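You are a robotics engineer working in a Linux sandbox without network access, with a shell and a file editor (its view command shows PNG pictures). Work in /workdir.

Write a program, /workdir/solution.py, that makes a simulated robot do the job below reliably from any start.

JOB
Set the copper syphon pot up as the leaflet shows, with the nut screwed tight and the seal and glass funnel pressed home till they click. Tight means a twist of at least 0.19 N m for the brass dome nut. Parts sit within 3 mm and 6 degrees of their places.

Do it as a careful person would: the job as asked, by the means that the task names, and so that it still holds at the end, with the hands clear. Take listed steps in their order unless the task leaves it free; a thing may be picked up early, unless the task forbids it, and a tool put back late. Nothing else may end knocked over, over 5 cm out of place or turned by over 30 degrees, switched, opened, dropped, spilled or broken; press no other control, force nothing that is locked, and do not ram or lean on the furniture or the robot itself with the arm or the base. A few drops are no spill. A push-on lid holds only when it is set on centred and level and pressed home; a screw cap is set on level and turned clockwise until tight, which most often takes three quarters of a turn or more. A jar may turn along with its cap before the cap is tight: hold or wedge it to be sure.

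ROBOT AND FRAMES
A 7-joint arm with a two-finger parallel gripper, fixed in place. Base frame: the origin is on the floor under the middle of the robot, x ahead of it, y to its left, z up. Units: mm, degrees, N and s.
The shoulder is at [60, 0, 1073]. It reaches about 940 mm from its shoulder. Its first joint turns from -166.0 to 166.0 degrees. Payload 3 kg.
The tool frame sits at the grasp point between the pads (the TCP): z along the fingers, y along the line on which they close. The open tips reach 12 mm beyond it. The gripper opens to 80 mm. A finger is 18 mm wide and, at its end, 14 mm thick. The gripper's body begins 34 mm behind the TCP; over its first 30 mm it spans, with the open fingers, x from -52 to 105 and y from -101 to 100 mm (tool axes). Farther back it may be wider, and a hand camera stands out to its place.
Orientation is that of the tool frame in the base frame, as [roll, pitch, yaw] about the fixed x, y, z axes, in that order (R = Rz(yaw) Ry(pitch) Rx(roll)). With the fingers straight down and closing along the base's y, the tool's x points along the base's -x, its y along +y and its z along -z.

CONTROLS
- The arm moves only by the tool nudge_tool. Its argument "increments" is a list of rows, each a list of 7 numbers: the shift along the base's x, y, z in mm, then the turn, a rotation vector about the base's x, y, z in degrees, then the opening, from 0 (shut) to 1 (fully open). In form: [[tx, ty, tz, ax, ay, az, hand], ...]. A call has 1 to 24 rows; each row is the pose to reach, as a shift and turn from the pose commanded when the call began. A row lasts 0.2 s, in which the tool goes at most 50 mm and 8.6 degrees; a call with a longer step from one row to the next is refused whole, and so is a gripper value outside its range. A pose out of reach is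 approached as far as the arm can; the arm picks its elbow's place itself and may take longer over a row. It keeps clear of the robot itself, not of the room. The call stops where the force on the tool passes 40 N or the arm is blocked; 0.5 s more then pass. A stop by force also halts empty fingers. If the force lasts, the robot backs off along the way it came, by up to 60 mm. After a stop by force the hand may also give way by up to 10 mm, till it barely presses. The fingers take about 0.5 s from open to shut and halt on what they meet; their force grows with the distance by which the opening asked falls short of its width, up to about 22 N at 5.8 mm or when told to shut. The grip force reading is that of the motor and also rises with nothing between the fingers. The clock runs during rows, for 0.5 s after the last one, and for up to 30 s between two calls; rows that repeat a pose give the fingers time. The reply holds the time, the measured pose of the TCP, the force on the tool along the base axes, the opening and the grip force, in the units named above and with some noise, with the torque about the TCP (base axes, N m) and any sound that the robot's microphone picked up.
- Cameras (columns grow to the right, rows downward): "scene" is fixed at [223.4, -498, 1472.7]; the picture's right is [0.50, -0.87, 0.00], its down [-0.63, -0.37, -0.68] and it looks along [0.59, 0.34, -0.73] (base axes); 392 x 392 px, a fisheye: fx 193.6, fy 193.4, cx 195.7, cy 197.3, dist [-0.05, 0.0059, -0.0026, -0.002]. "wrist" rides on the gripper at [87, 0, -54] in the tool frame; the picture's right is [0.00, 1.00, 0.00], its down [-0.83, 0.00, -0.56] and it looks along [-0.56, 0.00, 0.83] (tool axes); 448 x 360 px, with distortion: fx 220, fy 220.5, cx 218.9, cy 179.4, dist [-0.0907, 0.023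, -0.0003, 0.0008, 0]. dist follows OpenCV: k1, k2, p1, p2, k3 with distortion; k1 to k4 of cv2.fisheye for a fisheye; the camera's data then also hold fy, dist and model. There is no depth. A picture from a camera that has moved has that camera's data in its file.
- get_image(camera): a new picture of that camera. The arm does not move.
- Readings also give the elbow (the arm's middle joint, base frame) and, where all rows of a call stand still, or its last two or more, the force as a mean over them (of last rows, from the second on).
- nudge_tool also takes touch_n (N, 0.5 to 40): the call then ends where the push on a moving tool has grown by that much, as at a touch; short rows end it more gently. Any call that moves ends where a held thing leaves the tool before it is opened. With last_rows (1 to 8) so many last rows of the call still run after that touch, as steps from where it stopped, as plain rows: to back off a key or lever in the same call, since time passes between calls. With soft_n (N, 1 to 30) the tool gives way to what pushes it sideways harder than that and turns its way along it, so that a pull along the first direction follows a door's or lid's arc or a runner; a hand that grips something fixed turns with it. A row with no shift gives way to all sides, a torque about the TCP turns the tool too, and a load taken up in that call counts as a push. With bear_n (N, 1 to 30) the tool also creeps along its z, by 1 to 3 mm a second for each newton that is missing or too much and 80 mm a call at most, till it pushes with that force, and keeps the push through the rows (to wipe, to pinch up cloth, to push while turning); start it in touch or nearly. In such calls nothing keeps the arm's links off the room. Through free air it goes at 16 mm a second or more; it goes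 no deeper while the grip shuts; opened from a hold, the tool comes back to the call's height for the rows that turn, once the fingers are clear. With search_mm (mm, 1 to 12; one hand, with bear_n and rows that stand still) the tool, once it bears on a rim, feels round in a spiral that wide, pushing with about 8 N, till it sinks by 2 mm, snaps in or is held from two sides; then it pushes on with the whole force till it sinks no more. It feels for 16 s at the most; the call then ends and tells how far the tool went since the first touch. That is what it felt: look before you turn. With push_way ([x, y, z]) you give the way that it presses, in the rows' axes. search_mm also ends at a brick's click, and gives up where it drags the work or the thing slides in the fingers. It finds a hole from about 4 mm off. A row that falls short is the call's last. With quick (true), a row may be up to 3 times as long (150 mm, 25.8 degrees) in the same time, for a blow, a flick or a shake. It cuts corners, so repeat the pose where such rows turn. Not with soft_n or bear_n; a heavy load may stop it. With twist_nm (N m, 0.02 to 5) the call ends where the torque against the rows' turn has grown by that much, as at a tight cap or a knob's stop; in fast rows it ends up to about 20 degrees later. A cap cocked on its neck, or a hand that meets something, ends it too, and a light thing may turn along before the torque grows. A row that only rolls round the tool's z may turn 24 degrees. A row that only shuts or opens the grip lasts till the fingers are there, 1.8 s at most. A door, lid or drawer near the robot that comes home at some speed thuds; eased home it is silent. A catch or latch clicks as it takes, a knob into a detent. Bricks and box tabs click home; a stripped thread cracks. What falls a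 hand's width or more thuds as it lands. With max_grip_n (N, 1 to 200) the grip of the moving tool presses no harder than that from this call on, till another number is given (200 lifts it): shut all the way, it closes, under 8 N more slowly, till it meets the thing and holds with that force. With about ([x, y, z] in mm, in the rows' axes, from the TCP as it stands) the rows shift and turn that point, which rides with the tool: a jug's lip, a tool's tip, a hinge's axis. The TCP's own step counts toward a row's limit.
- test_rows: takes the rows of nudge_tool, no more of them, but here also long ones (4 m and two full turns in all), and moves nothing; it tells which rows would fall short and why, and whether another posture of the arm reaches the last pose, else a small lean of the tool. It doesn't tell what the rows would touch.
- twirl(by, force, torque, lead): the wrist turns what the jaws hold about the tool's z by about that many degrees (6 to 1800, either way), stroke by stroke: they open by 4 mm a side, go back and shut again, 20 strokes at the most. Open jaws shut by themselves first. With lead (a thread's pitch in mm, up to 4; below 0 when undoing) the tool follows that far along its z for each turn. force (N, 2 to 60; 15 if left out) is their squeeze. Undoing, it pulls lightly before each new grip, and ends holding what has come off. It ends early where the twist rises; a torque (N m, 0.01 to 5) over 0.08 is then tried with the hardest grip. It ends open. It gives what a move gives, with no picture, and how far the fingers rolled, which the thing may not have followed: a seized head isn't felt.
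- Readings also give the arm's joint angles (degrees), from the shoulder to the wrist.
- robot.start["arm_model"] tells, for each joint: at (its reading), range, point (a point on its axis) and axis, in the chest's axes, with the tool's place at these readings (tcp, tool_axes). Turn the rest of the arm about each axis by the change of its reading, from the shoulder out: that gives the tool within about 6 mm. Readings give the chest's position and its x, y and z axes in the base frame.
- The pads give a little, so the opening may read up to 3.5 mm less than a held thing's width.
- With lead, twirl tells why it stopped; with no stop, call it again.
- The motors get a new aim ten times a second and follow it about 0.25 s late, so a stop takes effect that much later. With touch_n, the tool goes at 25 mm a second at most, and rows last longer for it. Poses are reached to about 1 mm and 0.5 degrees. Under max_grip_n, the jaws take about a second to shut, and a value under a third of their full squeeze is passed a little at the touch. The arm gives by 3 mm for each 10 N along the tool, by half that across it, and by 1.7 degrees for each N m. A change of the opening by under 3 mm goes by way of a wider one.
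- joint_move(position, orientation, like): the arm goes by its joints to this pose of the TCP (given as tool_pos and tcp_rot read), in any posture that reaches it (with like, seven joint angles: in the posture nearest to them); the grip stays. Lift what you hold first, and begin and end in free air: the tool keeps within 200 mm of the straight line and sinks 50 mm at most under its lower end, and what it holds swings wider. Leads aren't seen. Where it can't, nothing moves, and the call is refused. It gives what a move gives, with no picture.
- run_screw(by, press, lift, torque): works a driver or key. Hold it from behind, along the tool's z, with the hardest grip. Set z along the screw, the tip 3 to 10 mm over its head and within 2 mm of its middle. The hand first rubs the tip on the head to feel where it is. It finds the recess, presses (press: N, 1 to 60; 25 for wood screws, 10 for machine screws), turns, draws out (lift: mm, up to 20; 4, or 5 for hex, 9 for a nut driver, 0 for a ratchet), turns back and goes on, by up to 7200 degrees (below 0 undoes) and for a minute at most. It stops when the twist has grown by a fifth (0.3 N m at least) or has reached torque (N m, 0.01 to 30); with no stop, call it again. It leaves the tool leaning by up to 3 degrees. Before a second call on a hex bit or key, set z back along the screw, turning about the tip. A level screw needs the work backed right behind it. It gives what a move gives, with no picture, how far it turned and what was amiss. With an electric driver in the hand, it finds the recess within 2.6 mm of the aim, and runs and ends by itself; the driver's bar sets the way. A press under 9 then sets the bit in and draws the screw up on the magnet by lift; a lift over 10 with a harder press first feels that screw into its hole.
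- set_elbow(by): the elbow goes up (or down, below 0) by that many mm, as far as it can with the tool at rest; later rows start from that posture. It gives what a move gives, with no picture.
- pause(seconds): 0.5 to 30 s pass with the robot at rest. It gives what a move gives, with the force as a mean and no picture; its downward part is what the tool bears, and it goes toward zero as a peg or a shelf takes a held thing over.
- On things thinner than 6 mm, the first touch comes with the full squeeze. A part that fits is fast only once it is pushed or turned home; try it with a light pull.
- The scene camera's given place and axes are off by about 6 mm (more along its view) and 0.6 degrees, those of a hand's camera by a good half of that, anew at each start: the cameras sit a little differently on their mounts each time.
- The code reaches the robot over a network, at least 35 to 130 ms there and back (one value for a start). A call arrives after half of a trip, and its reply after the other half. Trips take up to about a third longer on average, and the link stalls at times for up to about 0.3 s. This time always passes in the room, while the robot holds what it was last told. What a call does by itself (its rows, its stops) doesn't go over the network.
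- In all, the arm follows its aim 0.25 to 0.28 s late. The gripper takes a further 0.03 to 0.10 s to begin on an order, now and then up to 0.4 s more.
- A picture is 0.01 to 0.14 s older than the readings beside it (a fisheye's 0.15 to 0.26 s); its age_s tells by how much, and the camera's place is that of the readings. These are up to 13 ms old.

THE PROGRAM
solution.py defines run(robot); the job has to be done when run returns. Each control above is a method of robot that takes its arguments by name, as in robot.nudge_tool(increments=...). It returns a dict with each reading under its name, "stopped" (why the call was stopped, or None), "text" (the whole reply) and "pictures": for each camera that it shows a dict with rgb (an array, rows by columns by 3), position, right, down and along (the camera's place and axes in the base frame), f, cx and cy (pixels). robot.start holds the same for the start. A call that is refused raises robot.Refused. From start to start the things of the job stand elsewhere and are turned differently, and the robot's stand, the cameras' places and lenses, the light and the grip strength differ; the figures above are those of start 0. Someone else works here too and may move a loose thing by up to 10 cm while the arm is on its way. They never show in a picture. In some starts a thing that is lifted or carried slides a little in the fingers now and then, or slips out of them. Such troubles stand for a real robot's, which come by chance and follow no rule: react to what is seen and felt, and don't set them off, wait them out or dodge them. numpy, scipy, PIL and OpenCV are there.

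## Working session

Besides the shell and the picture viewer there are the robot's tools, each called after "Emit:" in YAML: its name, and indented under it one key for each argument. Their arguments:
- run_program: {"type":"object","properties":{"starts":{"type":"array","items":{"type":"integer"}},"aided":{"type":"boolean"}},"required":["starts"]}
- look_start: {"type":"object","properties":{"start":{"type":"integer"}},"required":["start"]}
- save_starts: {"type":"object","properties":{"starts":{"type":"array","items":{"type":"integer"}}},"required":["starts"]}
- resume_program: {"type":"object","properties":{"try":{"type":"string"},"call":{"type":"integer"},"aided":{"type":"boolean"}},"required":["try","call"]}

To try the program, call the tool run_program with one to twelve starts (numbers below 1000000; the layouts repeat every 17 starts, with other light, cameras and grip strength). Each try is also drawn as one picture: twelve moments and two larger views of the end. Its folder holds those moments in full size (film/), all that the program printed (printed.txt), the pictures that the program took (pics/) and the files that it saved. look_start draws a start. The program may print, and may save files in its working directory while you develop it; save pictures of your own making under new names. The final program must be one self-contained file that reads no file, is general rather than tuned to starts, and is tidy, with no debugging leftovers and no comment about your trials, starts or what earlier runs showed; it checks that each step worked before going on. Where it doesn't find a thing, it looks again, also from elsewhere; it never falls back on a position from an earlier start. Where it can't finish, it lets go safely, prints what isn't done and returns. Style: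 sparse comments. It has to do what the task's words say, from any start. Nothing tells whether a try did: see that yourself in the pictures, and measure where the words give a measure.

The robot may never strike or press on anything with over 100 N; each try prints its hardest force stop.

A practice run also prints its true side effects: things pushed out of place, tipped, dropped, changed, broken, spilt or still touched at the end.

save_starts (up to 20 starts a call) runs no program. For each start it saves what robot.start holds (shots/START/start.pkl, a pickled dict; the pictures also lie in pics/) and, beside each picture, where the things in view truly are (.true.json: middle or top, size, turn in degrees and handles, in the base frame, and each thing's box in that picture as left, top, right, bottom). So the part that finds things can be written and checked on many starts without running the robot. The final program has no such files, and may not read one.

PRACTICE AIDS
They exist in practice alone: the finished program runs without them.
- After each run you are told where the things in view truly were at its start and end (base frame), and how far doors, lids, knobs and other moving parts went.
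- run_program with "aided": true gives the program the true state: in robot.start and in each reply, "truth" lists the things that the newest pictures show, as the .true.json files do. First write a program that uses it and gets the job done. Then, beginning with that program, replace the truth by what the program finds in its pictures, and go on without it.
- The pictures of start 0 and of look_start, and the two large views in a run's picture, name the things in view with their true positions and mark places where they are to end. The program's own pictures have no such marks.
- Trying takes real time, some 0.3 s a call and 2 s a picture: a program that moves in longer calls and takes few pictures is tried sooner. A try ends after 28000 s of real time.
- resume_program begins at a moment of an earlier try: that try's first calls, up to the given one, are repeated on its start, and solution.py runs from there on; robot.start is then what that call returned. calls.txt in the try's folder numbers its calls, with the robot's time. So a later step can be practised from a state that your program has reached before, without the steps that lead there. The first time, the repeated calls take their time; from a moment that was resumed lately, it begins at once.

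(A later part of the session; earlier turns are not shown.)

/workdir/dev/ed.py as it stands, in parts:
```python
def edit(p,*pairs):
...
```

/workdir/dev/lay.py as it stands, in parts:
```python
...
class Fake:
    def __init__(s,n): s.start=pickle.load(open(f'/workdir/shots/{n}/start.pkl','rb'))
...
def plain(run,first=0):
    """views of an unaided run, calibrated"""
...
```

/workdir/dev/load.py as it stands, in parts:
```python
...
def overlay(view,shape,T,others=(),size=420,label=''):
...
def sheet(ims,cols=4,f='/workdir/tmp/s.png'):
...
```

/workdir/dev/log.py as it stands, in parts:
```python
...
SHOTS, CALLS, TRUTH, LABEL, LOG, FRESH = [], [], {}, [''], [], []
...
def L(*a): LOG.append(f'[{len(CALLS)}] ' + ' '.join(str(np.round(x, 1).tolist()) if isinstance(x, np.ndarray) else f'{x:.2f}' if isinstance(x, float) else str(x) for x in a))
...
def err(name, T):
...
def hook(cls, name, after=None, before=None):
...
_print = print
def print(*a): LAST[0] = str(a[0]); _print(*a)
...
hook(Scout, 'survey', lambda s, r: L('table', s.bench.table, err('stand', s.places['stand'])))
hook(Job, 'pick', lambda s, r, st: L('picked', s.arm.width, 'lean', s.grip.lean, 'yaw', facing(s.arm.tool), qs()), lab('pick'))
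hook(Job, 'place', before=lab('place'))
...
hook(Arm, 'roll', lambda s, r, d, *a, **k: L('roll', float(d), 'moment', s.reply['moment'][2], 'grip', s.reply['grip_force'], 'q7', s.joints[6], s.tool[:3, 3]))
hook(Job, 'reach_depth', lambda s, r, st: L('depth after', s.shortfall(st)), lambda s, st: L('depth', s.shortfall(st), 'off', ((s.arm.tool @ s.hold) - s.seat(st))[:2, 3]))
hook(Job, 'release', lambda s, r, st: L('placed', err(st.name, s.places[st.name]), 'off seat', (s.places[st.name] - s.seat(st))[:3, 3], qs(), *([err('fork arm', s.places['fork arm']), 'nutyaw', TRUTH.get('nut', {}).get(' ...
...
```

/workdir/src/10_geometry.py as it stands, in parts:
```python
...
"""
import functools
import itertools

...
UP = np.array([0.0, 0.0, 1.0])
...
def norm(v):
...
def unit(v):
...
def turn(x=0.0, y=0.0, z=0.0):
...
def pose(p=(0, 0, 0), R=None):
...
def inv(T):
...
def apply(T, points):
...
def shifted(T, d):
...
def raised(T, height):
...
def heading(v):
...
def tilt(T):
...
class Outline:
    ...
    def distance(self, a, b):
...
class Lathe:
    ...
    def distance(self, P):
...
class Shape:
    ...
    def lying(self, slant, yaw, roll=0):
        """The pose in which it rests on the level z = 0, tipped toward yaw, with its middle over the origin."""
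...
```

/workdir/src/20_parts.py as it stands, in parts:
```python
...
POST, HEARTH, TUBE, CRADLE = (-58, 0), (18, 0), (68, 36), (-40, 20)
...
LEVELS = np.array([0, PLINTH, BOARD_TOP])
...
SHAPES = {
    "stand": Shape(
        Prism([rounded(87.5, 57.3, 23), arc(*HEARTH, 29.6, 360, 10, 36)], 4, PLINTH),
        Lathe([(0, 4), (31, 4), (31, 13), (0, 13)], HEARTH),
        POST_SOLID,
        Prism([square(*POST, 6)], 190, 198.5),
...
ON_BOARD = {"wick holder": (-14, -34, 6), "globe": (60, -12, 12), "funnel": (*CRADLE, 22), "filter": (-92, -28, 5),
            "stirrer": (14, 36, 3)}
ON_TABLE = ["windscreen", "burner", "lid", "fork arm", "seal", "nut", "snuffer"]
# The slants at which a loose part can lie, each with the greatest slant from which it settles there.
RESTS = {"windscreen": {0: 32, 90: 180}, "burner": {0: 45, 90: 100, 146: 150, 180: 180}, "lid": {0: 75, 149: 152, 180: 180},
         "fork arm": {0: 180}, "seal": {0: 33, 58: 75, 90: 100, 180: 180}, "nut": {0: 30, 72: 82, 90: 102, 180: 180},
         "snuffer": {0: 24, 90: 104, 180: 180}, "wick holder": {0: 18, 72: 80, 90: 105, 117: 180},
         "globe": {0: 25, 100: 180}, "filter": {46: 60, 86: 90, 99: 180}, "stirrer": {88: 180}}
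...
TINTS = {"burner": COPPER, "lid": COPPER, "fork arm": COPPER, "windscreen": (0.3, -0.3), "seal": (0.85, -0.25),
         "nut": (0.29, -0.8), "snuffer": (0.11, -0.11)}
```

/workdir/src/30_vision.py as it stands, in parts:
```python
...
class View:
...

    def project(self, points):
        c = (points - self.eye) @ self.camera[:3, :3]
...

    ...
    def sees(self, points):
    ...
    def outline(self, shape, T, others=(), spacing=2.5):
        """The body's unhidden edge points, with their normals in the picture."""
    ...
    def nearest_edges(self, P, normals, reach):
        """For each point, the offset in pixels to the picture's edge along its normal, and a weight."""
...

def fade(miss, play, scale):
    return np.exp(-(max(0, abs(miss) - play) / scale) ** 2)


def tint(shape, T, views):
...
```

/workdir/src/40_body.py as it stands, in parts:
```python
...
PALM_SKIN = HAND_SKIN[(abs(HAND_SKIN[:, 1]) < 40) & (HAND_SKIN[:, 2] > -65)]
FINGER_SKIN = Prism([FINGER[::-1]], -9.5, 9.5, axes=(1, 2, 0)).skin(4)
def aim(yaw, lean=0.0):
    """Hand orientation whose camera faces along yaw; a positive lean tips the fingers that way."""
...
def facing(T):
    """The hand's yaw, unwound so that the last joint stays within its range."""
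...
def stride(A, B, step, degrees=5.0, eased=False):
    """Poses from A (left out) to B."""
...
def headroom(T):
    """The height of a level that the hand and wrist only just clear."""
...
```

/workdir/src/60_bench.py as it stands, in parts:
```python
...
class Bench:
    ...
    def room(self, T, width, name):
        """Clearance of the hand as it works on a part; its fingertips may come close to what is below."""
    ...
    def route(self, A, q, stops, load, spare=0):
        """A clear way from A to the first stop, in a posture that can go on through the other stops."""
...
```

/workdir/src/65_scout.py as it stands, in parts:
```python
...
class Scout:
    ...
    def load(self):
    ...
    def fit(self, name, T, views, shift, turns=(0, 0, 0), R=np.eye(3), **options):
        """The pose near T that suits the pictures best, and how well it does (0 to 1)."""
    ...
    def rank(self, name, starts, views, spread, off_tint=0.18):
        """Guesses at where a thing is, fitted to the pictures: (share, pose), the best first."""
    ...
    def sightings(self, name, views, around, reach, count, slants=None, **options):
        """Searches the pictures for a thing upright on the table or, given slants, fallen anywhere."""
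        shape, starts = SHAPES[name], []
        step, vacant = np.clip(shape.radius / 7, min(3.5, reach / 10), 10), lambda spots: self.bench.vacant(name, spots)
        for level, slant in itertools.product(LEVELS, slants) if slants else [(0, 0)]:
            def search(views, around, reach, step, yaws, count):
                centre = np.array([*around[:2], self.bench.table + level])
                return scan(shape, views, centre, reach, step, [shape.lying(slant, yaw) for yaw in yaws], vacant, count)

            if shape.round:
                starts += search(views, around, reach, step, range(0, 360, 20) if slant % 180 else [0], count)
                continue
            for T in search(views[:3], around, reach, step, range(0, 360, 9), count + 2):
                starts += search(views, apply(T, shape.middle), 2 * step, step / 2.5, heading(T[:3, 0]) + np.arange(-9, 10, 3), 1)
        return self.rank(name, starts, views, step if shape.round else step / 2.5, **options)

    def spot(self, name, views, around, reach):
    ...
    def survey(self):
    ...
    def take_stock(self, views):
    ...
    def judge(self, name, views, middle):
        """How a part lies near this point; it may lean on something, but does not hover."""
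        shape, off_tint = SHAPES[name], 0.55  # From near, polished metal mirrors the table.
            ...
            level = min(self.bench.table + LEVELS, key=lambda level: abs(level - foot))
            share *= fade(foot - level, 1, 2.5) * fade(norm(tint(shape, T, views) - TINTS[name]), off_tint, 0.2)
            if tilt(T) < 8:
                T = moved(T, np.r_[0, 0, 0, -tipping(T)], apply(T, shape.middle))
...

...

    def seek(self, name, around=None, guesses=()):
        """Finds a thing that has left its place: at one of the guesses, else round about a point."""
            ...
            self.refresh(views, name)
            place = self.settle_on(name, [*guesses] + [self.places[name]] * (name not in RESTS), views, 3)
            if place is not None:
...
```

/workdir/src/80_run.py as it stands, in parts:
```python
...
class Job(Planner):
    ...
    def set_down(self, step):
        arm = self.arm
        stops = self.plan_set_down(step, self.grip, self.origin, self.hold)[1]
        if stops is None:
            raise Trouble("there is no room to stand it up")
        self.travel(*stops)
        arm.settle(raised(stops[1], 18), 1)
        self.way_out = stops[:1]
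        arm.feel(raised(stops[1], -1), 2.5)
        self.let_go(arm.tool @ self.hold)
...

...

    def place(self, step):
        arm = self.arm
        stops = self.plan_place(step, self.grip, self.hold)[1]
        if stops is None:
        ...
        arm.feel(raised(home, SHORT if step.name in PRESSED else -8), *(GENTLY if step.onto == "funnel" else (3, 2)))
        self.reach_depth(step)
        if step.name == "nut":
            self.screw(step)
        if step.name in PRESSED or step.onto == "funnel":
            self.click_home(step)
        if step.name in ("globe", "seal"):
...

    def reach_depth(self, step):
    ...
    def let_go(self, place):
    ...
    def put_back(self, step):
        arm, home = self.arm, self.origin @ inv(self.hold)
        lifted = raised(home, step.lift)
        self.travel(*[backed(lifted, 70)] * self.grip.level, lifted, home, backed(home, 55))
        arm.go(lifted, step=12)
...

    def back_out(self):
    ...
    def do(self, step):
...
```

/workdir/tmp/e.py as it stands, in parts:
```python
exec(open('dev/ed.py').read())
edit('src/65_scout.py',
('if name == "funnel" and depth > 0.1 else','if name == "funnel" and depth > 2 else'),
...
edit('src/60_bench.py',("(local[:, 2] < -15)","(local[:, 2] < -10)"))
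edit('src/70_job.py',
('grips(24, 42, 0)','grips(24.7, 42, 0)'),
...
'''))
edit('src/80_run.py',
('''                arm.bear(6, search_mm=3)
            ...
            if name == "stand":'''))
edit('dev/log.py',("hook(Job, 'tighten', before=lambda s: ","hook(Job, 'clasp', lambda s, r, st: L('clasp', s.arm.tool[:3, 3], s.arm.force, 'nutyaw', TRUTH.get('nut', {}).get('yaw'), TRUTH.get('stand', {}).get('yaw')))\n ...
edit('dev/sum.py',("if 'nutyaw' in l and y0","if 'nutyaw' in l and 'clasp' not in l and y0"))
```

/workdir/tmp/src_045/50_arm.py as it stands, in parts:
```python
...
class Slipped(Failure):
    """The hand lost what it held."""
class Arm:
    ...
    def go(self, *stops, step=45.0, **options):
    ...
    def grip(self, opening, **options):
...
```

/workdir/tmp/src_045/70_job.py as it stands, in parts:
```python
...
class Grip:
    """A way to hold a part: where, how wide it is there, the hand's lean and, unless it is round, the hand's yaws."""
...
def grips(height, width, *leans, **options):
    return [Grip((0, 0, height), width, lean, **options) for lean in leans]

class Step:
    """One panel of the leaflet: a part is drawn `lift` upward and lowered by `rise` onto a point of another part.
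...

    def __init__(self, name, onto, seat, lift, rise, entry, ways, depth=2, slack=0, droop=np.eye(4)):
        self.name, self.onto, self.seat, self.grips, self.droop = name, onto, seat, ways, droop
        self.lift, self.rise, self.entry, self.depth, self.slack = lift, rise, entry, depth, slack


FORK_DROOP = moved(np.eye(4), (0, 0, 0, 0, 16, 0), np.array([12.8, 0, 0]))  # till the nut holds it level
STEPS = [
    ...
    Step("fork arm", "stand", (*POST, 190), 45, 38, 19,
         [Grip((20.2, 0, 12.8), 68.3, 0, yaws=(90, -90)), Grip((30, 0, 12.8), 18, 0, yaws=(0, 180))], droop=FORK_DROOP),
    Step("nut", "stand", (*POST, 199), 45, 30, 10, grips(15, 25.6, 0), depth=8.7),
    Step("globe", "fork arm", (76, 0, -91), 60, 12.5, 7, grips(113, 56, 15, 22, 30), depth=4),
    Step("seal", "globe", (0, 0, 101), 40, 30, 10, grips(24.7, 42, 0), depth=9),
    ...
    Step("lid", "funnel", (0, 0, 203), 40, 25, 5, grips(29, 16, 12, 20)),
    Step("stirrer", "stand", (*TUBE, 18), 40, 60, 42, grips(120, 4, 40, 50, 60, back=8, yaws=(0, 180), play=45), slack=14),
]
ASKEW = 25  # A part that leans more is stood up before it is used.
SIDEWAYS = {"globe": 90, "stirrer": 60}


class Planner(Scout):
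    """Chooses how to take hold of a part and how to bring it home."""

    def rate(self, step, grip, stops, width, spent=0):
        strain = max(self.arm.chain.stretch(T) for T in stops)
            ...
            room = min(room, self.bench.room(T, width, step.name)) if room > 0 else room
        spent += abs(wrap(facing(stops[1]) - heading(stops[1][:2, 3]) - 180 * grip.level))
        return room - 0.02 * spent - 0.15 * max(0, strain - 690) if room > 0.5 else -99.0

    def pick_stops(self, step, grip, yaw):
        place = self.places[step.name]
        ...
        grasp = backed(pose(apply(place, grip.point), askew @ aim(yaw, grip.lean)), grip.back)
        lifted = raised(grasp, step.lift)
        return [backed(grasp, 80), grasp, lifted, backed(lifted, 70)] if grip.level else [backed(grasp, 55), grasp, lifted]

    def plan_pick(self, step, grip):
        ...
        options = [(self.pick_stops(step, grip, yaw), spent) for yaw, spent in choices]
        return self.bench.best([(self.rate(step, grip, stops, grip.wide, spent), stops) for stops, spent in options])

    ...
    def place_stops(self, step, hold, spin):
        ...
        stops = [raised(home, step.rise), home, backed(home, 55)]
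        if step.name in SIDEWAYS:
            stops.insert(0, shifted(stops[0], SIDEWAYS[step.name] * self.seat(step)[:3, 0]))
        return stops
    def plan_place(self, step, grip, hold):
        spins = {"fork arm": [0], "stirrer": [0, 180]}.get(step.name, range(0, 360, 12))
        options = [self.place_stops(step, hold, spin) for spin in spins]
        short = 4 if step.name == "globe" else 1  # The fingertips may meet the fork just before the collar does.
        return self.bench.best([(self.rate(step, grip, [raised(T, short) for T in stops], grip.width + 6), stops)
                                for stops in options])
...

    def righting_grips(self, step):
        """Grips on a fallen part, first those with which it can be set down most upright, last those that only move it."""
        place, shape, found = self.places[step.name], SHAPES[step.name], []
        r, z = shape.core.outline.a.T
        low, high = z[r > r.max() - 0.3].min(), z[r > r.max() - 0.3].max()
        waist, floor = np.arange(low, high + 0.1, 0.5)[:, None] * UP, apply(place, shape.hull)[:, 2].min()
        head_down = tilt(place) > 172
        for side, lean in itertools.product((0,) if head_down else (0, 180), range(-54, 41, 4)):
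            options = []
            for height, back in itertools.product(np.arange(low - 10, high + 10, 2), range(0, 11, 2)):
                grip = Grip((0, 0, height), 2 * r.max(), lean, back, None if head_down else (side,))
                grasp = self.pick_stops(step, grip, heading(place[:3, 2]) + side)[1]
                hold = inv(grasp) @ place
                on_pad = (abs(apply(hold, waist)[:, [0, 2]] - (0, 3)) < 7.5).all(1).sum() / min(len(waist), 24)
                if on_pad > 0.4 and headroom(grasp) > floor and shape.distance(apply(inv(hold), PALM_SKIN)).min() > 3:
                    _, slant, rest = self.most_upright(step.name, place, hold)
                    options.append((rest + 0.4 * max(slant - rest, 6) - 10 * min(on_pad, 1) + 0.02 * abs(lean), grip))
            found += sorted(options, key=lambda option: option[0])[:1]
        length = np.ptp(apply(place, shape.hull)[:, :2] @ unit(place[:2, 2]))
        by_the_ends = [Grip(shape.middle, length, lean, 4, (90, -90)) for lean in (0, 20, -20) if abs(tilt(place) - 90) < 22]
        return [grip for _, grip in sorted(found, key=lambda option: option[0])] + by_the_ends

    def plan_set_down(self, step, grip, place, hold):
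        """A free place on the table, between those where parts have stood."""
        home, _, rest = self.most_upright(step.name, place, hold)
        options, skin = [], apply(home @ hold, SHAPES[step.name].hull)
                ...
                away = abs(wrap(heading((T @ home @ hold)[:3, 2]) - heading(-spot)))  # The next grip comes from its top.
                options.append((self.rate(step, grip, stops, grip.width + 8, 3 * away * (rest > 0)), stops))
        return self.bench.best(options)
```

```bash
cd /workdir && python3 - <<'E'
exec(open('dev/ed.py').read())
edit('src/65_scout.py',
('''        shape, starts = SHAPES[name], []
        step, vacant''','''        shape, starts = SHAPES[name], []
        fine = not shape.round or shape.hi[2] > 80
        step, vacant'''),
('''        for level, slant in itertools.product(LEVELS, slants) if slants else [(0, 0)]:''',
 '''        for level, slant, roll in itertools.product(LEVELS, slants, shape.rolls) if slants else [(0, 0, 0)]:'''),
('''[shape.lying(slant, yaw) for yaw in yaws], vacant, count)

            if shape.round:
                starts += search(views, around, reach, step, range(0, 360, 20) if slant % 180 else [0], count)
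                continue
            for T in search(views[:3], around, reach, step, range(0, 360, 9), count + 2):
                starts += search(views, apply(T, shape.middle), 2 * step, step / 2.5, heading(T[:3, 0]) + np.arange(-9, 10, 3), 1)
        return self.rank(name, starts, views, step if shape.round else step / 2.5, **options)
''','''[shape.lying(slant, yaw, roll) for yaw in yaws], vacant, count)

            yaws = [0] if shape.round and slant % 180 == 0 else range(0, 360, 9 if fine else 20)
            if not fine:
                starts += search(views, around, reach, step, yaws, count)
                continue
            for T in search(views[:3], around, reach, step, yaws, count + 2):
                yaw = heading(T[:3, :3] @ turn(z=-roll)[:, 1]) - 90
                starts += search(views, apply(T, shape.middle), 2 * step, step / 2.5, yaw + np.arange(-9, 10, 3), 1)
        return self.rank(name, starts, views, step / 2.5 if fine else step, **options)
'''),
('''            share *= fade(foot - level, 1, 2.5) * fade(norm(tint(shape, T, views) - TINTS[name]), off_tint, 0.2)
''','''            if name in ON_TABLE:
                share *= fade(foot - level, 1, 2.5) * fade(norm(tint(shape, T, views) - TINTS[name]), off_tint, 0.2)
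'''),
('''        """How a part lies near this point; it may lean on something, but does not hover."""''',
 '''        """How a part lies near this point; it may lean on something, but a squat one does not hover."""'''),
('''    def seek(self, name, around=None, guesses=()):''','''    def berths(self, name):
        """The poses in which a part can stand in the board."""
        seats = [ON_BOARD[name], *([RACKED[name]] if name in RACKED else [])] if name in ON_BOARD else []
        spins = [0] if SHAPES[name].round else range(0, 180, 15)
        return [self.places["board"] @ pose(seat, turn(z=spin)) for seat in seats for spin in spins]

    def seek(self, name, around=None, guesses=()):'''),
('''[*guesses] + [self.places[name]] * (name not in RESTS), views, 3)''',
 '''[*guesses, *self.berths(name)] + [self.places[name]] * (name not in RESTS), views, 3)'''))
edit('src/20_parts.py',
('''ON_TABLE = [''','''RACKED = {"filter": (*CRADLE, 103.5), "stirrer": (*CRADLE, 25)}
ON_TABLE = ['''))
edit('src/70_job.py',
('''    def __init__(self, name, onto, seat, lift, rise, entry, ways, depth=2, slack=0, droop=np.eye(4)):
        self.name, self.onto, self.seat, self.grips, self.droop = name, onto, seat, ways, droop
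        self.lift, self.rise, self.entry, self.depth, self.slack = lift, rise, entry, depth, slack
''','''    def __init__(self, name, onto, seat, lift, rise, entry, ways=(), depth=2, slack=0, sideways=0, spins=range(0, 360, 12),
                 droop=np.eye(4)):
        self.name, self.onto, self.seat, self.grips, self.spins, self.droop = name, onto, seat, ways, spins, droop
        self.lift, self.rise, self.entry, self.depth, self.slack, self.sideways = lift, rise, entry, depth, slack, sideways
'''),
('''yaws=(0, 180))], droop=FORK_DROOP),''','''yaws=(0, 180))], spins=[0], droop=FORK_DROOP),'''),
('''grips(113, 56, 15, 22, 30), depth=4),''','''grips(113, 56, 15, 22, 30), depth=4, sideways=90),'''),
('''yaws=(0, 180), play=45), slack=14),
]
''','''yaws=(0, 180), play=45),
         slack=14, sideways=60, spins=[0, 180]),
]
# Where the board's parts are stood up again after a fall, to be gripped afresh.
RACKS = {name: Step(name, "board", RACKED.get(name, ON_BOARD[name]), 0, entry + 22, entry, depth=4, slack=4)
         for name, entry in (("wick holder", 14), ("globe", 8), ("filter", 16.5), ("stirrer", 95))}
'''),
('''SIDEWAYS = {"globe": 90, "stirrer": 60}
''',''),
('''heading(stops[1][:2, 3]) - 180 * grip.level))''','''heading(stops[1][:2, 3]) - 180 * (stops[1][2, 0] > 0.8)))'''),
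('''    def rate(self, step, grip, stops, width, spent=0):''','''    def rate(self, step, stops, width, spent=0):'''),
('''self.rate(step, grip, stops, grip.wide, spent)''','''self.rate(step, stops, grip.wide, spent)'''),
('''self.rate(step, grip, [raised''','''self.rate(step, [raised'''),
('''self.rate(step, grip, stops, grip.width + 8,''','''self.rate(step, stops, grip.width + 8,'''),
('''    def pick_stops(self, step, grip, yaw):''','''    def lift(self, step, place):
        rack = RACKS.get(step.name)
        return max(step.lift, rack.rise) if rack and norm((place - self.seat(rack))[:3, 3]) < 10 else step.lift

    def pick_stops(self, step, grip, yaw):'''),
('''        lifted = raised(grasp, step.lift)
''','''        lifted = raised(grasp, self.lift(step, place))
'''),
('''        if step.name in SIDEWAYS:
            stops.insert(0, shifted(stops[0], SIDEWAYS[step.name] * self.seat(step)[:3, 0]))''',
'''        if step.sideways:
            stops.insert(0, shifted(stops[0], step.sideways * self.seat(step)[:3, 0]))'''),
('''        spins = {"fork arm": [0], "stirrer": [0, 180]}.get(step.name, range(0, 360, 12))
        options = [self.place_stops(step, hold, spin) for spin in spins]
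''','''        options = [self.place_stops(step, hold, spin) for spin in step.spins]
'''),
('''        r, z = shape.core.outline.a.T
        low, high = z[r > r.max() - 0.3].min(), z[r > r.max() - 0.3].max()
        waist, floor = np.arange(low, high + 0.1, 0.5)[:, None] * UP, apply(place, shape.hull)[:, 2].min()
        head_down = tilt(place) > 172
''','''        (low, high), hull, head_down = shape.waist, apply(place, shape.hull), tilt(place) > 172
        waist, (along, across, _) = np.arange(low, high + 0.1, 0.5)[:, None] * UP, turn(z=heading(place[:3, 2])).T
        width = np.ptp(hull[(shape.hull[:, 2] >= low) & (shape.hull[:, 2] <= high)] @ across)
'''),
('''Grip((0, 0, height), 2 * r.max(), lean''','''Grip((0, 0, height), width, lean'''),
('''                grasp = self.pick_stops(step, grip, heading(place[:3, 2]) + side)[1]
''','''                grasp = self.pick_stops(step, grip, heading(along) + side)[1]
'''),
('''                if on_pad > 0.4 and headroom(grasp) > floor and shape.distance(apply(inv(hold), PALM_SKIN)).min() > 3:
                    _, slant, rest = self.most_upright(step.name, place, hold)
                    options.append((rest + 0.4 * max(slant - rest, 6) - 10 * min(on_pad, 1) + 0.02 * abs(lean), grip))
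''','''                if on_pad > 0.4 and shape.distance(apply(inv(hold), PALM_SKIN)).min() > 3:
                    cost = self.righting_cost(step.name, grip, grasp)
                    options += [(cost - 10 * min(on_pad, 1), grip)] * (cost is not None)
'''),
('''        length = np.ptp(apply(place, shape.hull)[:, :2] @ unit(place[:2, 2]))
        by_the_ends = [Grip(shape.middle, length, lean, 4, (90, -90)) for lean in (0, 20, -20) if abs(tilt(place) - 90) < 22]
''','''        by_the_ends = [Grip(shape.middle, np.ptp(hull @ along), lean, 4, (90, -90)) for lean in (0, 20, -20)
                       if abs(tilt(place) - 90) < 22 and step.name not in RACKS]
'''),
('''    def righting_grips(self, step):''','''    def righting_cost(self, name, grip, grasp):
        """How awkward it is to stand a fallen part up with this grip; None if the hand has no room for it."""
        place = self.places[name]
        hold = inv(grasp) @ place
        if name in RACKS:
            fits = apply(inv(hold), FINGER_SKIN)[:, 2].min() > RACKS[name].entry + 1.5
            return 0.1 * (180 - tilt(hold)) if fits and self.bench.room(grasp, grip.wide, name) > 2 else None
        if headroom(grasp) < apply(place, SHAPES[name].hull)[:, 2].min():
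            return None
        _, slant, rest = self.most_upright(name, place, hold)
        return rest + 0.4 * max(slant - rest, 6) + 0.02 * abs(grip.lean)

    def righting_grips(self, step):'''),
('''        """A free place on the table, between those where parts have stood."""
''','''        """The part's rack, or else a free place on the table, between those where parts have stood."""
        if step.name in RACKS:
            return self.plan_place(RACKS[step.name], grip, hold)
'''))
edit('src/70_job.py',('''                    options += [(cost - 10 * min(on_pad, 1), grip)] * (cost is not None)
''','''                    if cost is not None:
                        options.append((cost - 10 * min(on_pad, 1), grip))
'''))
edit('src/80_run.py',
('''        arm = self.arm
        stops = self.plan_set_down(step, self.grip, self.origin, self.hold)[1]
''','''        arm = self.arm
        if step.name in RACKS:
            self.insert(RACKS[step.name])
            self.let_go(arm.tool @ self.hold)
            self.seek(step.name)
            return
        stops = self.plan_set_down(step, self.grip, self.origin, self.hold)[1]
'''),
('''    def place(self, step):
        arm = self.arm
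''','''    def insert(self, step):
        arm = self.arm
'''),
('''        self.reach_depth(step)
        if step.name == "nut":''','''        self.reach_depth(step)

    def place(self, step):
        self.insert(step)
        if step.name == "nut":'''),
('''        lifted = raised(home, step.lift)
''','''        lifted = raised(home, self.lift(step, self.origin))
'''))
E
cat > dev/t_fall.py <<'E'
import os; os.environ['OMP_NUM_THREADS']=os.environ['OPENBLAS_NUM_THREADS']='1'
exec(open('/workdir/dev/lay.py').read())
CASES=[('046_start1000','filter',(365,650,774),(377,380,384,388),(398,674,-46),9),('046_start1003','globe',(467,675,826),(280,283,287,292),None,6),('046_start1006','stirrer',(447,691,779),(511,514,518,523),None,11)]
for k in map(int,sys.argv[1:]):
    run,n,c,ids,_,upto=CASES[k]; S,V,m=plain(run); j=Job(Fake(0)); W=j.places
    W['stand']=j.fit('stand',pose((535,493,750),turn(z=-45)),S,(8,8,0),(0,0,6))[0]; j.take_stock(S)
    for st in STEPS[:upto]: W[st.name]=j.seat(st)
    V=[v for v in V if v.n in ids]; around=W[n][:3,3]
    for nv in (2,3,4):
        t=time.time(); print(n,nv,'berth',[round(q,2) for q,T in j.rank(n,j.berths(n),V[:nv],3)[:3]])
        r=j.sightings(n,V[:nv],around,80*nv,4,RESTS[n])
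        print('  ',[(round(q,2),round(tilt(T)),round(heading(T[:3,2])),round(T[2,0],1),(apply(T,SHAPES[n].middle)-c).round().tolist()) for q,T in r[:6]],f'{time.time()-t:.0f}s',flush=True)
    t=time.time(); r=j.judge(n,V[1:],apply(r[0][1],SHAPES[n].middle))
    print(' judge',[(round(q,2),round(tilt(T)),round(heading(T[:3,2])),round(T[2,0],1),(apply(T,SHAPES[n].middle)-c).round(1).tolist()) for q,T in r[:6]],f'{time.time()-t:.0f}s')
    W[n]=r[0][1]; st=STEPS[upto]; t=time.time(); mer,g,stops=j.plan(st)
    print(' plan',mer,g and vars(g),f'{time.time()-t:.0f}s')
    sheet([overlay(v,SHAPES[n],W[n],size=380) for v in V],f=f'/workdir/tmp/f{k}.png')
E
(python3 dev/t_fall.py 0 1 > tmp/a.txt 2>&1 & python3 dev/t_fall.py 2 > tmp/b.txt 2>&1; wait); cat tmp/a.txt tmp/b.txt | sed 's/np.float64//g'
```

```text
filter 2 berth [(0.14), (0.1)]
   [((0.42), 86, 39, (-1.0), [-9.0, -1.0, 17.0]), ((0.4), 99, 36, (-1.0), [-9.0, -4.0, 10.0]), ((0.37), 46, 155, (-0.7), [-37.0, 24.0, 31.0]), ((0.36), 99, 125, (-1.0), [-35.0, 9.0, -10.0]), ((0.36), 99, 128, (-1.0), [-17.0, 29.0, 10.0]), ((0.35), 46, -125, (-0.7), [46.0, -46.0, 31.0])] 21s
filter 3 berth [(0.14), (0.12)]
   [((0.35), 99, 46, (-1.0), [-0.0, -5.0, 10.0]), ((0.34), 86, 35, (-1.0), [-1.0, -9.0, 17.0]), ((0.33), 86, -139, (-1.0), [-44.0, -38.0, -3.0]), ((0.32), 46, 173, (-0.7), [-40.0, 10.0, 11.0]), ((0.31), 99, 36, (-1.0), [109.0, -93.0, -10.0]), ((0.3), 99, -141, (-1.0), [-46.0, -37.0, -10.0])] 45s
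filter 4 berth [(0.15), (0.14)]
   [((0.37), 99, 44, (-1.0), [-1.0, -4.0, 10.0]), ((0.36), 86, 40, (-1.0), [-3.0, -2.0, 17.0]), ((0.33), 86, -139, (-1.0), [-45.0, -38.0, -3.0]), ((0.29), 46, 162, (-0.7), [-39.0, 11.0, 11.0]), ((0.29), 99, 36, (-1.0), [107.0, -94.0, -10.0]), ((0.28), 86, 45, (-1.0), [138.0, -165.0, 15.0])] 57s
 judge [((0.52), 88, 39, (-1.0), [-1.4, -0.4, 1.8]), ((0.51), 87, 39, (-1.0), [-1.4, -0.4, 2.2]), ((0.51), 87, 39, (-1.0), [-1.5, -0.5, 2.4]), ((0.48), 90, 39, (-1.0), [-1.0, 0.1, 2.5]), ((0.4), 99, 39, (-1.0), [-2.5, -1.3, 9.9]), ((0.38), 86, 40, (-1.0), [-2.5, -1.6, 16.7])] 17s
 plan 2.8396658411160183 {'point': (0, 0, (81.3)), 'width': (13.263606294178487), 'lean': 18, 'back': 8, 'yaws': (0,), 'play': 0, 'level': False, 'wide': (31.263606294178487)} 7s
globe 2 berth [(0.17)]
   [((0.66), 0, 0, (0.0), [-0.0, -1.0, 0.0]), ((0.34), 100, 12, (-1.0), [16.0, 3.0, -19.0]), ((0.29), 100, -37, (-1.0), [12.0, -11.0, -19.0]), ((0.28), 100, -122, (-1.0), [20.0, -160.0, -21.0]), ((0.26), 100, -150, (-1.0), [53.0, -152.0, -21.0]), ((0.23), 100, -104, (-1.0), [-54.0, 45.0, -19.0])] 9s
globe 3 berth [(0.14)]
   [((0.66), 0, 0, (0.0), [-0.0, -1.0, 0.0]), ((0.33), 100, -142, (-1.0), [43.0, -165.0, -21.0]), ((0.31), 100, 12, (-1.0), [16.0, 3.0, -19.0]), ((0.3), 100, -128, (-1.0), [44.0, -192.0, -21.0]), ((0.29), 100, -133, (-1.0), [15.0, -161.0, -21.0]), ((0.29), 100, -133, (-1.0), [15.0, -161.0, -21.0])] 16s
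globe 4 berth [(0.12)]
   [((0.65), 0, 0, (0.0), [-0.0, -1.0, 0.0]), ((0.33), 100, 12, (-1.0), [16.0, 3.0, -19.0]), ((0.28), 100, -142, (-1.0), [46.0, -168.0, -21.0]), ((0.26), 100, -108, (-1.0), [-83.0, 65.0, -19.0]), ((0.25), 100, -133, (-1.0), [48.0, -191.0, -21.0]), ((0.25), 100, -140, (-1.0), [95.0, -226.0, -21.0])] 21s
 judge [((0.65), 0, 0, (0.0), [-0.3, -0.8, 0.0]), ((0.57), 0, 124, (-0.0), [-0.2, -1.0, 0.0]), ((0.57), 0, 88, (0.0), [-0.3, -0.7, 0.0]), ((0.34), 18, -109, (-0.3), [4.5, 14.1, 0.1]), ((0.33), 100, 12, (-1.0), [15.9, 3.0, -19.0]), ((0.29), 98, 14, (-1.0), [16.0, 3.4, -19.5])] 17s
 plan 17.688274709733438 {'point': (0, 0, 113), 'width': 56, 'lean': 15, 'back': 0.0, 'yaws': None, 'play': 0, 'level': False, 'wide': 74} 2s
stirrer 2 berth [(0.09), (0.08), (0.08)]
   [((0.56), 88, -33, (-1.0), [-114.0, 5.0, -19.0]), ((0.55), 88, -33, (-1.0), [-111.0, 3.0, -19.0]), ((0.54), 88, -32, (-1.0), [-65.0, -26.0, -19.0]), ((0.52), 88, -30, (-0.0), [-107.0, 3.0, -22.0]), ((0.52), 88, -33, (-1.0), [-128.0, 14.0, -19.0]), ((0.51), 88, -30, (-0.0), [-62.0, -25.0, -22.0])] 10s
stirrer 3 berth [(0.12), (0.1), (0.1)]
   [((0.51), 88, 175, (-1.0), [1.0, 1.0, 1.0]), ((0.47), 88, -34, (-1.0), [2.0, 58.0, 1.0]), ((0.45), 88, -29, (-0.0), [-62.0, -25.0, -22.0]), ((0.45), 88, -29, (-0.0), [-56.0, -29.0, -22.0]), ((0.45), 88, -6, (-1.0), [-22.0, 3.0, 1.0]), ((0.44), 88, 138, (-0.0), [-123.0, 23.0, -22.0])] 28s
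stirrer 4 berth [(0.14), (0.14), (0.13)]
   [((0.5), 88, 175, (-1.0), [1.0, 1.0, 1.0]), ((0.45), 88, 146, (-0.0), [-113.0, 6.0, -22.0]), ((0.44), 88, -29, (-0.0), [-62.0, -25.0, -22.0]), ((0.43), 88, -6, (-1.0), [-24.0, 3.0, 1.0]), ((0.43), 88, -54, (-1.0), [33.0, -212.0, -1.0]), ((0.4), 88, -64, (-0.0), [-190.0, -173.0, -22.0])] 32s
 judge [((0.5), 86, -6, (-1.0), [-2.9, 0.5, 2.3]), ((0.5), 88, 175, (-1.0), [0.5, 0.4, 0.8]), ((0.5), 88, -6, (-1.0), [-8.8, 1.3, 0.8]), ((0.49), 86, -7, (-1.0), [-4.3, 0.7, 2.5]), ((0.45), 88, 175, (-1.0), [10.5, -0.5, 0.8]), ((0.43), 91, 175, (-1.0), [-0.3, 0.4, 1.0])] 19s
 plan 12.416128793138277 {'point': (0, 0, np.int64(112)), 'width': (4.98544033277949), 'lean': -10, 'back': 0, 'yaws': (180,), 'play': 0, 'level': False, 'wide': (22.98544033277949)} 25s
```

```bash
cd /workdir && python3 - <<'E'
exec(open('dev/ed.py').read())
edit('src/10_geometry.py',('import functools\n','import copy\nimport functools\n'))
edit('src/30_vision.py',
('''    def project(self, points):''','''    def without(self, things):
        """The same view with the edges of these known things blanked."""
        view, keep = copy.copy(self), np.ones(self.rgb.shape[:2], np.uint8)
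        for shape, place in things:
            for uv in self.project(self.outline(shape, place)[0]).round().astype(int).tolist():
                cv2.circle(keep, uv, 2, 0, -1)
        view.tensor, view.field = self.tensor * keep[..., None], self.field * np.dstack([keep, keep, np.ones_like(keep)])
        return view

    def project(self, points):'''),
('''def fade(miss''','''def evenness(shape, T, views):
    """How well the worst quarter of a long part's outline shows, against the whole; any straight edge matches one side."""
    sums, counts = np.zeros((2, 4))
    for view in views:
        P, normals = view.outline(shape, T)
        keep = view.sees(P)
        if keep.sum() > 4:
            offset, weight = view.nearest_edges(P[keep], normals[keep], 1.5)
            d = P[keep] - apply(T, shape.middle)
            quarter = 2 * (d @ T[:3, 2] > 0) + (d @ np.cross(T[:3, 2], view.eye - T[:3, 3]) > 0)
            sums += np.bincount(quarter, np.minimum(1, 2 * weight) * np.exp(-offset ** 2), 4)
            counts += np.bincount(quarter, None, 4)
    shares = sums / (counts + 1)
    return shares.min() / max(shares.mean(), 1e-3)


def fade(miss'''))
E
cat > dev/t_fall.py <<'E'
import os; os.environ['OMP_NUM_THREADS']=os.environ['OPENBLAS_NUM_THREADS']='1'
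exec(open('/workdir/dev/lay.py').read())
CASES=[('046_start1000','filter',(365,650,774),(377,380,384,388),(398,674,-46),9),('046_start1003','globe',(467,675,826),(280,283,287,292),None,6),('046_start1006','stirrer',(447,691,779),(511,514,518,523),None,11)]
for k in map(int,sys.argv[1:]):
    run,n,c,ids,_,upto=CASES[k]; S,V,m=plain(run); j=Job(Fake(0)); W=j.places
    W['stand']=j.fit('stand',pose((535,493,750),turn(z=-45)),S,(8,8,0),(0,0,6))[0]; j.take_stock(S)
    for st in STEPS[:upto]: W[st.name]=j.seat(st)
    V=[v.without([(SHAPES[x],W[x]) for x in ('board','stand')]) for v in V if v.n in ids]; around=W[n][:3,3]
    def show(r,V): return '\n    '.join(f"{q:.2f} e{evenness(SHAPES[n],T,V):.2f} t{tilt(T):.0f} h{heading(T[:3,2]):.0f} r{T[2,0]:.1f} {(apply(T,SHAPES[n].middle)-c).round()}" for q,T in r[:7])
    for nv in (2,3):
        t=time.time()
        r=j.sightings(n,V[:nv],around,80*nv,4,RESTS[n])
        print(n,nv,show(r,V[:nv]),f'{time.time()-t:.0f}s',flush=True)
    t=time.time(); r=j.judge(n,V[1:],np.array(c))
    print(' judge',show(r,V[1:]),f'{time.time()-t:.0f}s')
    sheet([overlay(v,SHAPES[n],r[0][1],size=380) for v in V],f=f'/workdir/tmp/f{k}.png')
E
(python3 dev/t_fall.py 0 > tmp/a.txt 2>&1 & python3 dev/t_fall.py 2 > tmp/b.txt 2>&1; wait); cat tmp/a.txt tmp/b.txt | sed 's/np.float64//g'
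```

```text
filter 2 0.36 e0.62 t99 h128 r-1.0 [-17.  29.  10.]
    0.35 e0.86 t86 h46 r-1.0 [-8. -6. 17.]
    0.35 e0.51 t46 h174 r-0.7 [ 33. -34.  31.]
    0.34 e0.45 t46 h-123 r-0.7 [ 47. -47.  31.]
    0.33 e0.78 t99 h-52 r-1.0 [89. 18. 10.]
    0.32 e0.74 t86 h133 r-1.0 [-15.  22.  17.]
    0.30 e0.68 t86 h-71 r-1.0 [84.  8. 17.] 16s
filter 3 0.35 e0.86 t99 h128 r-1.0 [-18.  28.  10.]
    0.35 e0.66 t99 h46 r-1.0 [ 1. -5. 10.]
    0.30 e0.55 t86 h151 r-1.0 [-117.  304.   -3.]
    0.28 e0.80 t86 h35 r-1.0 [-0. -8. 17.]
    0.28 e0.50 t86 h132 r-1.0 [-15.  24.  17.]
    0.27 e0.86 t99 h-53 r-1.0 [ 29. -29.  10.]
    0.27 e0.49 t46 h177 r-0.7 [ 33. -35.  31.] 32s
 judge 0.49 e0.80 t84 h40 r-1.0 [-2. -1.  1.]
    0.48 e0.86 t82 h40 r-1.0 [-2. -1.  2.]
    0.47 e0.86 t82 h40 r-1.0 [-2. -1.  2.]
    0.36 e0.86 t86 h39 r-1.0 [-3. -2. 17.]
    0.35 e0.63 t99 h44 r-1.0 [-0. -4. 10.]
    0.31 e0.52 t103 h39 r-1.0 [-1.  0. 11.]
    0.29 e0.86 t86 h-62 r-1.0 [ 20. -20.  17.] 11s
stirrer 2 0.49 e0.78 t88 h-34 r-0.0 [-16.  43.  -2.]
    0.45 e0.80 t88 h-7 r-1.0 [-25.   3.   1.]
    0.44 e0.81 t88 h175 r-1.0 [3. 0. 1.]
    0.42 e0.70 t88 h168 r-0.0 [ 2.  9. -2.]
    0.38 e0.59 t88 h175 r-1.0 [15. -1.  1.]
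    0.37 e0.37 t88 h-23 r-0.0 [-61. -29. -22.]
    0.36 e0.33 t88 h-23 r-0.0 [-62. -29. -22.] 7s
stirrer 3 0.50 e0.95 t88 h175 r-1.0 [1. 1. 1.]
    0.43 e0.84 t88 h-6 r-1.0 [-25.   3.   1.]
    0.42 e0.78 t88 h-7 r-1.0 [-35.   4.   1.]
    0.42 e0.90 t88 h175 r-1.0 [16. -1.  1.]
    0.40 e0.68 t88 h167 r-0.0 [ 5.  9. -2.]
    0.40 e0.76 t88 h-52 r-1.0 [  18. -192.   -1.]
    0.39 e0.55 t88 h168 r-0.0 [-1. 10. -2.] 16s
 judge 0.49 e0.91 t88 h175 r-1.0 [0. 0. 1.]
    0.48 e0.58 t87 h-7 r-1.0 [-4.  1.  3.]
    0.44 e0.74 t88 h175 r-1.0 [10. -0.  1.]
    0.41 e0.88 t91 h175 r-1.0 [-0.  0.  1.]
    0.41 e0.91 t92 h175 r-1.0 [-2.  1.  1.]
    0.40 e0.60 t88 h-7 r-1.0 [-35.   4.   1.]
    0.37 e0.65 t92 h175 r-1.0 [ 9. -1.  1.] 18s
```

```bash
cd /workdir && python3 -c "
import cv2,numpy as np
cv2.imwrite('tmp/s.png',np.vstack([cv2.imread('tmp/f0.png'),cv2.imread('tmp/f2.png')]))"
```

```text
(no output)
```

View /workdir/tmp/s.png

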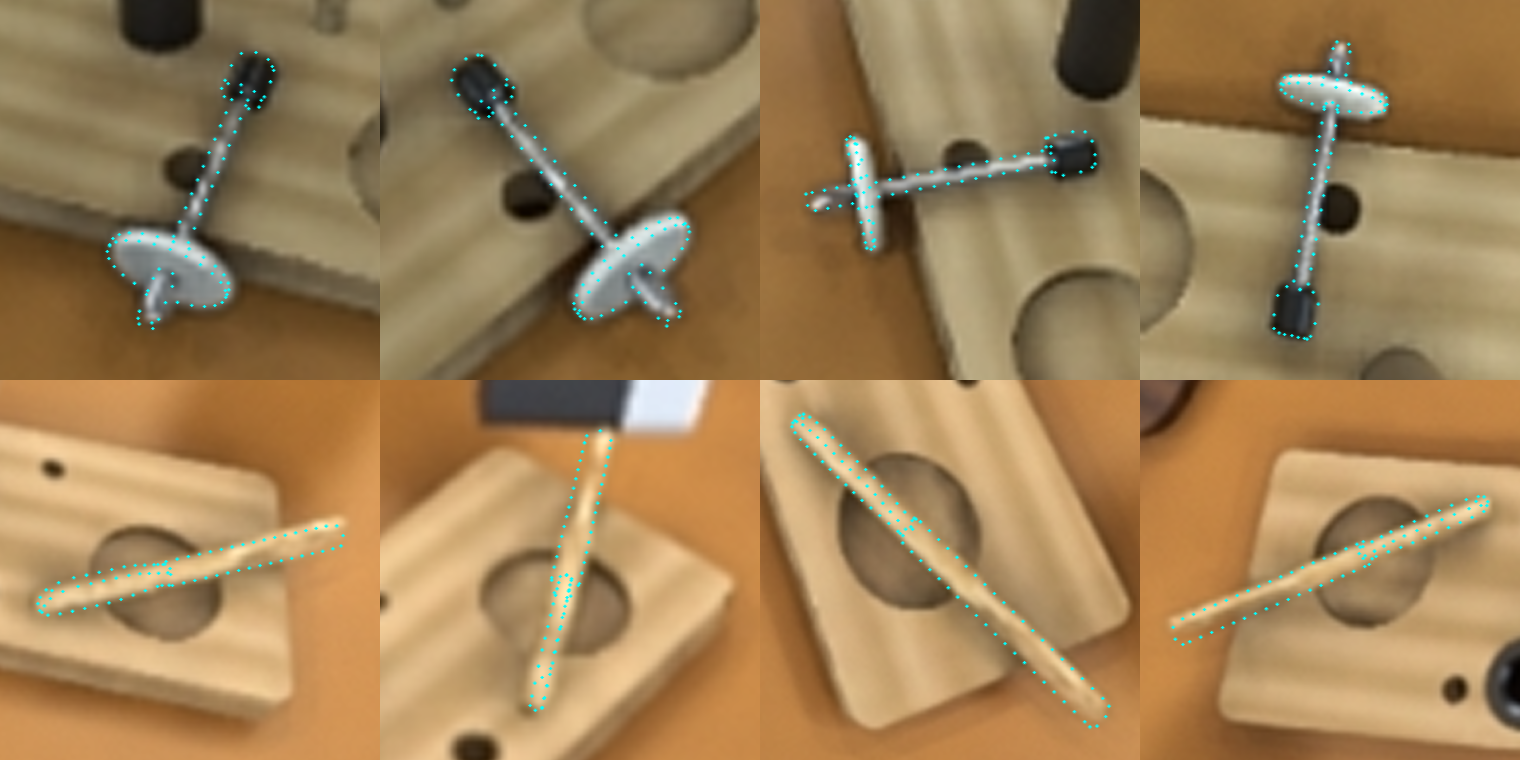

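```bash
cd /workdir && python3 - <<'E'
exec(open('dev/ed.py').read())
edit('src/65_scout.py',
('''        shape, starts = SHAPES[name], []
        fine =''','''        shape, starts = SHAPES[name], []
        if name == "stirrer":  # Any straight edge looks like it.
            views = [view.without([(SHAPES[other], self.places[other]) for other in ("stand", "board")]) for view in views]
        fine ='''))
E
cat > dev/drop2.py <<'E'

# ---- harness: drop board parts on their way
DROPS = {'wick holder': 1, 'globe': 0, 'filter': 2, 'stirrer': 2}
RNG = []
def state(n): t = TRUTH.get(n, {}); return f"{t.get('centre')} tilt {t.get('tilt')} yaw {t.get('yaw')}"
_insert = Job.insert
def insert(job, step):
    arm, n = job.arm, step.name
    if not RNG:
        RNG.append(np.random.default_rng(int(abs(job.homes[1][0]) * 1000) % 9999))
        DROPS['globe'] = int(RNG[0].random() < GLOBE)
    if step in STEPS and DROPS.get(n):
        DROPS[n] -= 1; rng = RNG[0]
        stops = job.plan_place(step, job.grip, job.hold)[1]
        way = job.bench.route(arm.tool, arm.joints, stops[:1], job.load()) or [raised(arm.tool, 30)]
        poses = [arm.tool] + [T for A, B in zip([arm.tool, *way], way) for T in stride(A, B, 10, 5)]
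        k = int(len(poses) * rng.uniform(0.03, 0.12 if n == 'globe' else 0.55))
        if n == 'globe': arm.go(pose(arm.tool[:3, 3] + [rng.uniform(-30, 30), rng.uniform(-45, -15), -20], aim(facing(arm.tool), job.grip.lean - rng.uniform(0, 35))))
        elif k: arm.go(*poses[:k + 1][::-4][::-1])
        LABEL[0] = n + ' DROP'; L('## drop', n, (arm.tool @ job.hold)[:3, 3])
        arm.holding = False; arm.grip(job.grip.width + 14); arm.grip(0)
        raise Slipped('dropped')
    if step not in STEPS: LABEL[0] = n + ' rack'; L('==', LABEL[0], state(n))
    _insert(job, step)
Job.insert = insert
hook(Scout, 'seek', lambda s, r, n, *a: L('## found', n, err(n, s.places[n]), state(n), 'h', heading(s.places[n][:3, 2])))
GLOBE = 0.34
def _run(robot):
    job = Job(robot); job.survey()
    for step in STEPS:
        if step.name in ('snuffer', 'windscreen', 'lid'): continue
        try: job.do(step); _print('##', step.name, 'ok', state(step.name))
        except Failure as f:
            _print('##', step.name, 'FAILED', state(step.name)); L('## FAILED', step.name)
            try:
                job.back_out()
                if job.held: job.put_back(step)
            except Failure: return
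            if step.name not in ('wick holder', 'filter'): return
E
python3 - <<'E'
exec(open('dev/ed.py').read())
edit('dev/log.py',("hook(Job, 'reach_depth'","hook(Job, 'reach_depth'"),("'lean', s.grip.lean,","'lean', s.grip.lean, 'back', s.grip.back, 'at', float(s.grip.point[2]), 'yaws', s.grip.yaws,"))
E
dev/build.sh dev/log.py dev/drop2.py
```

```text
1895 solution.py
```

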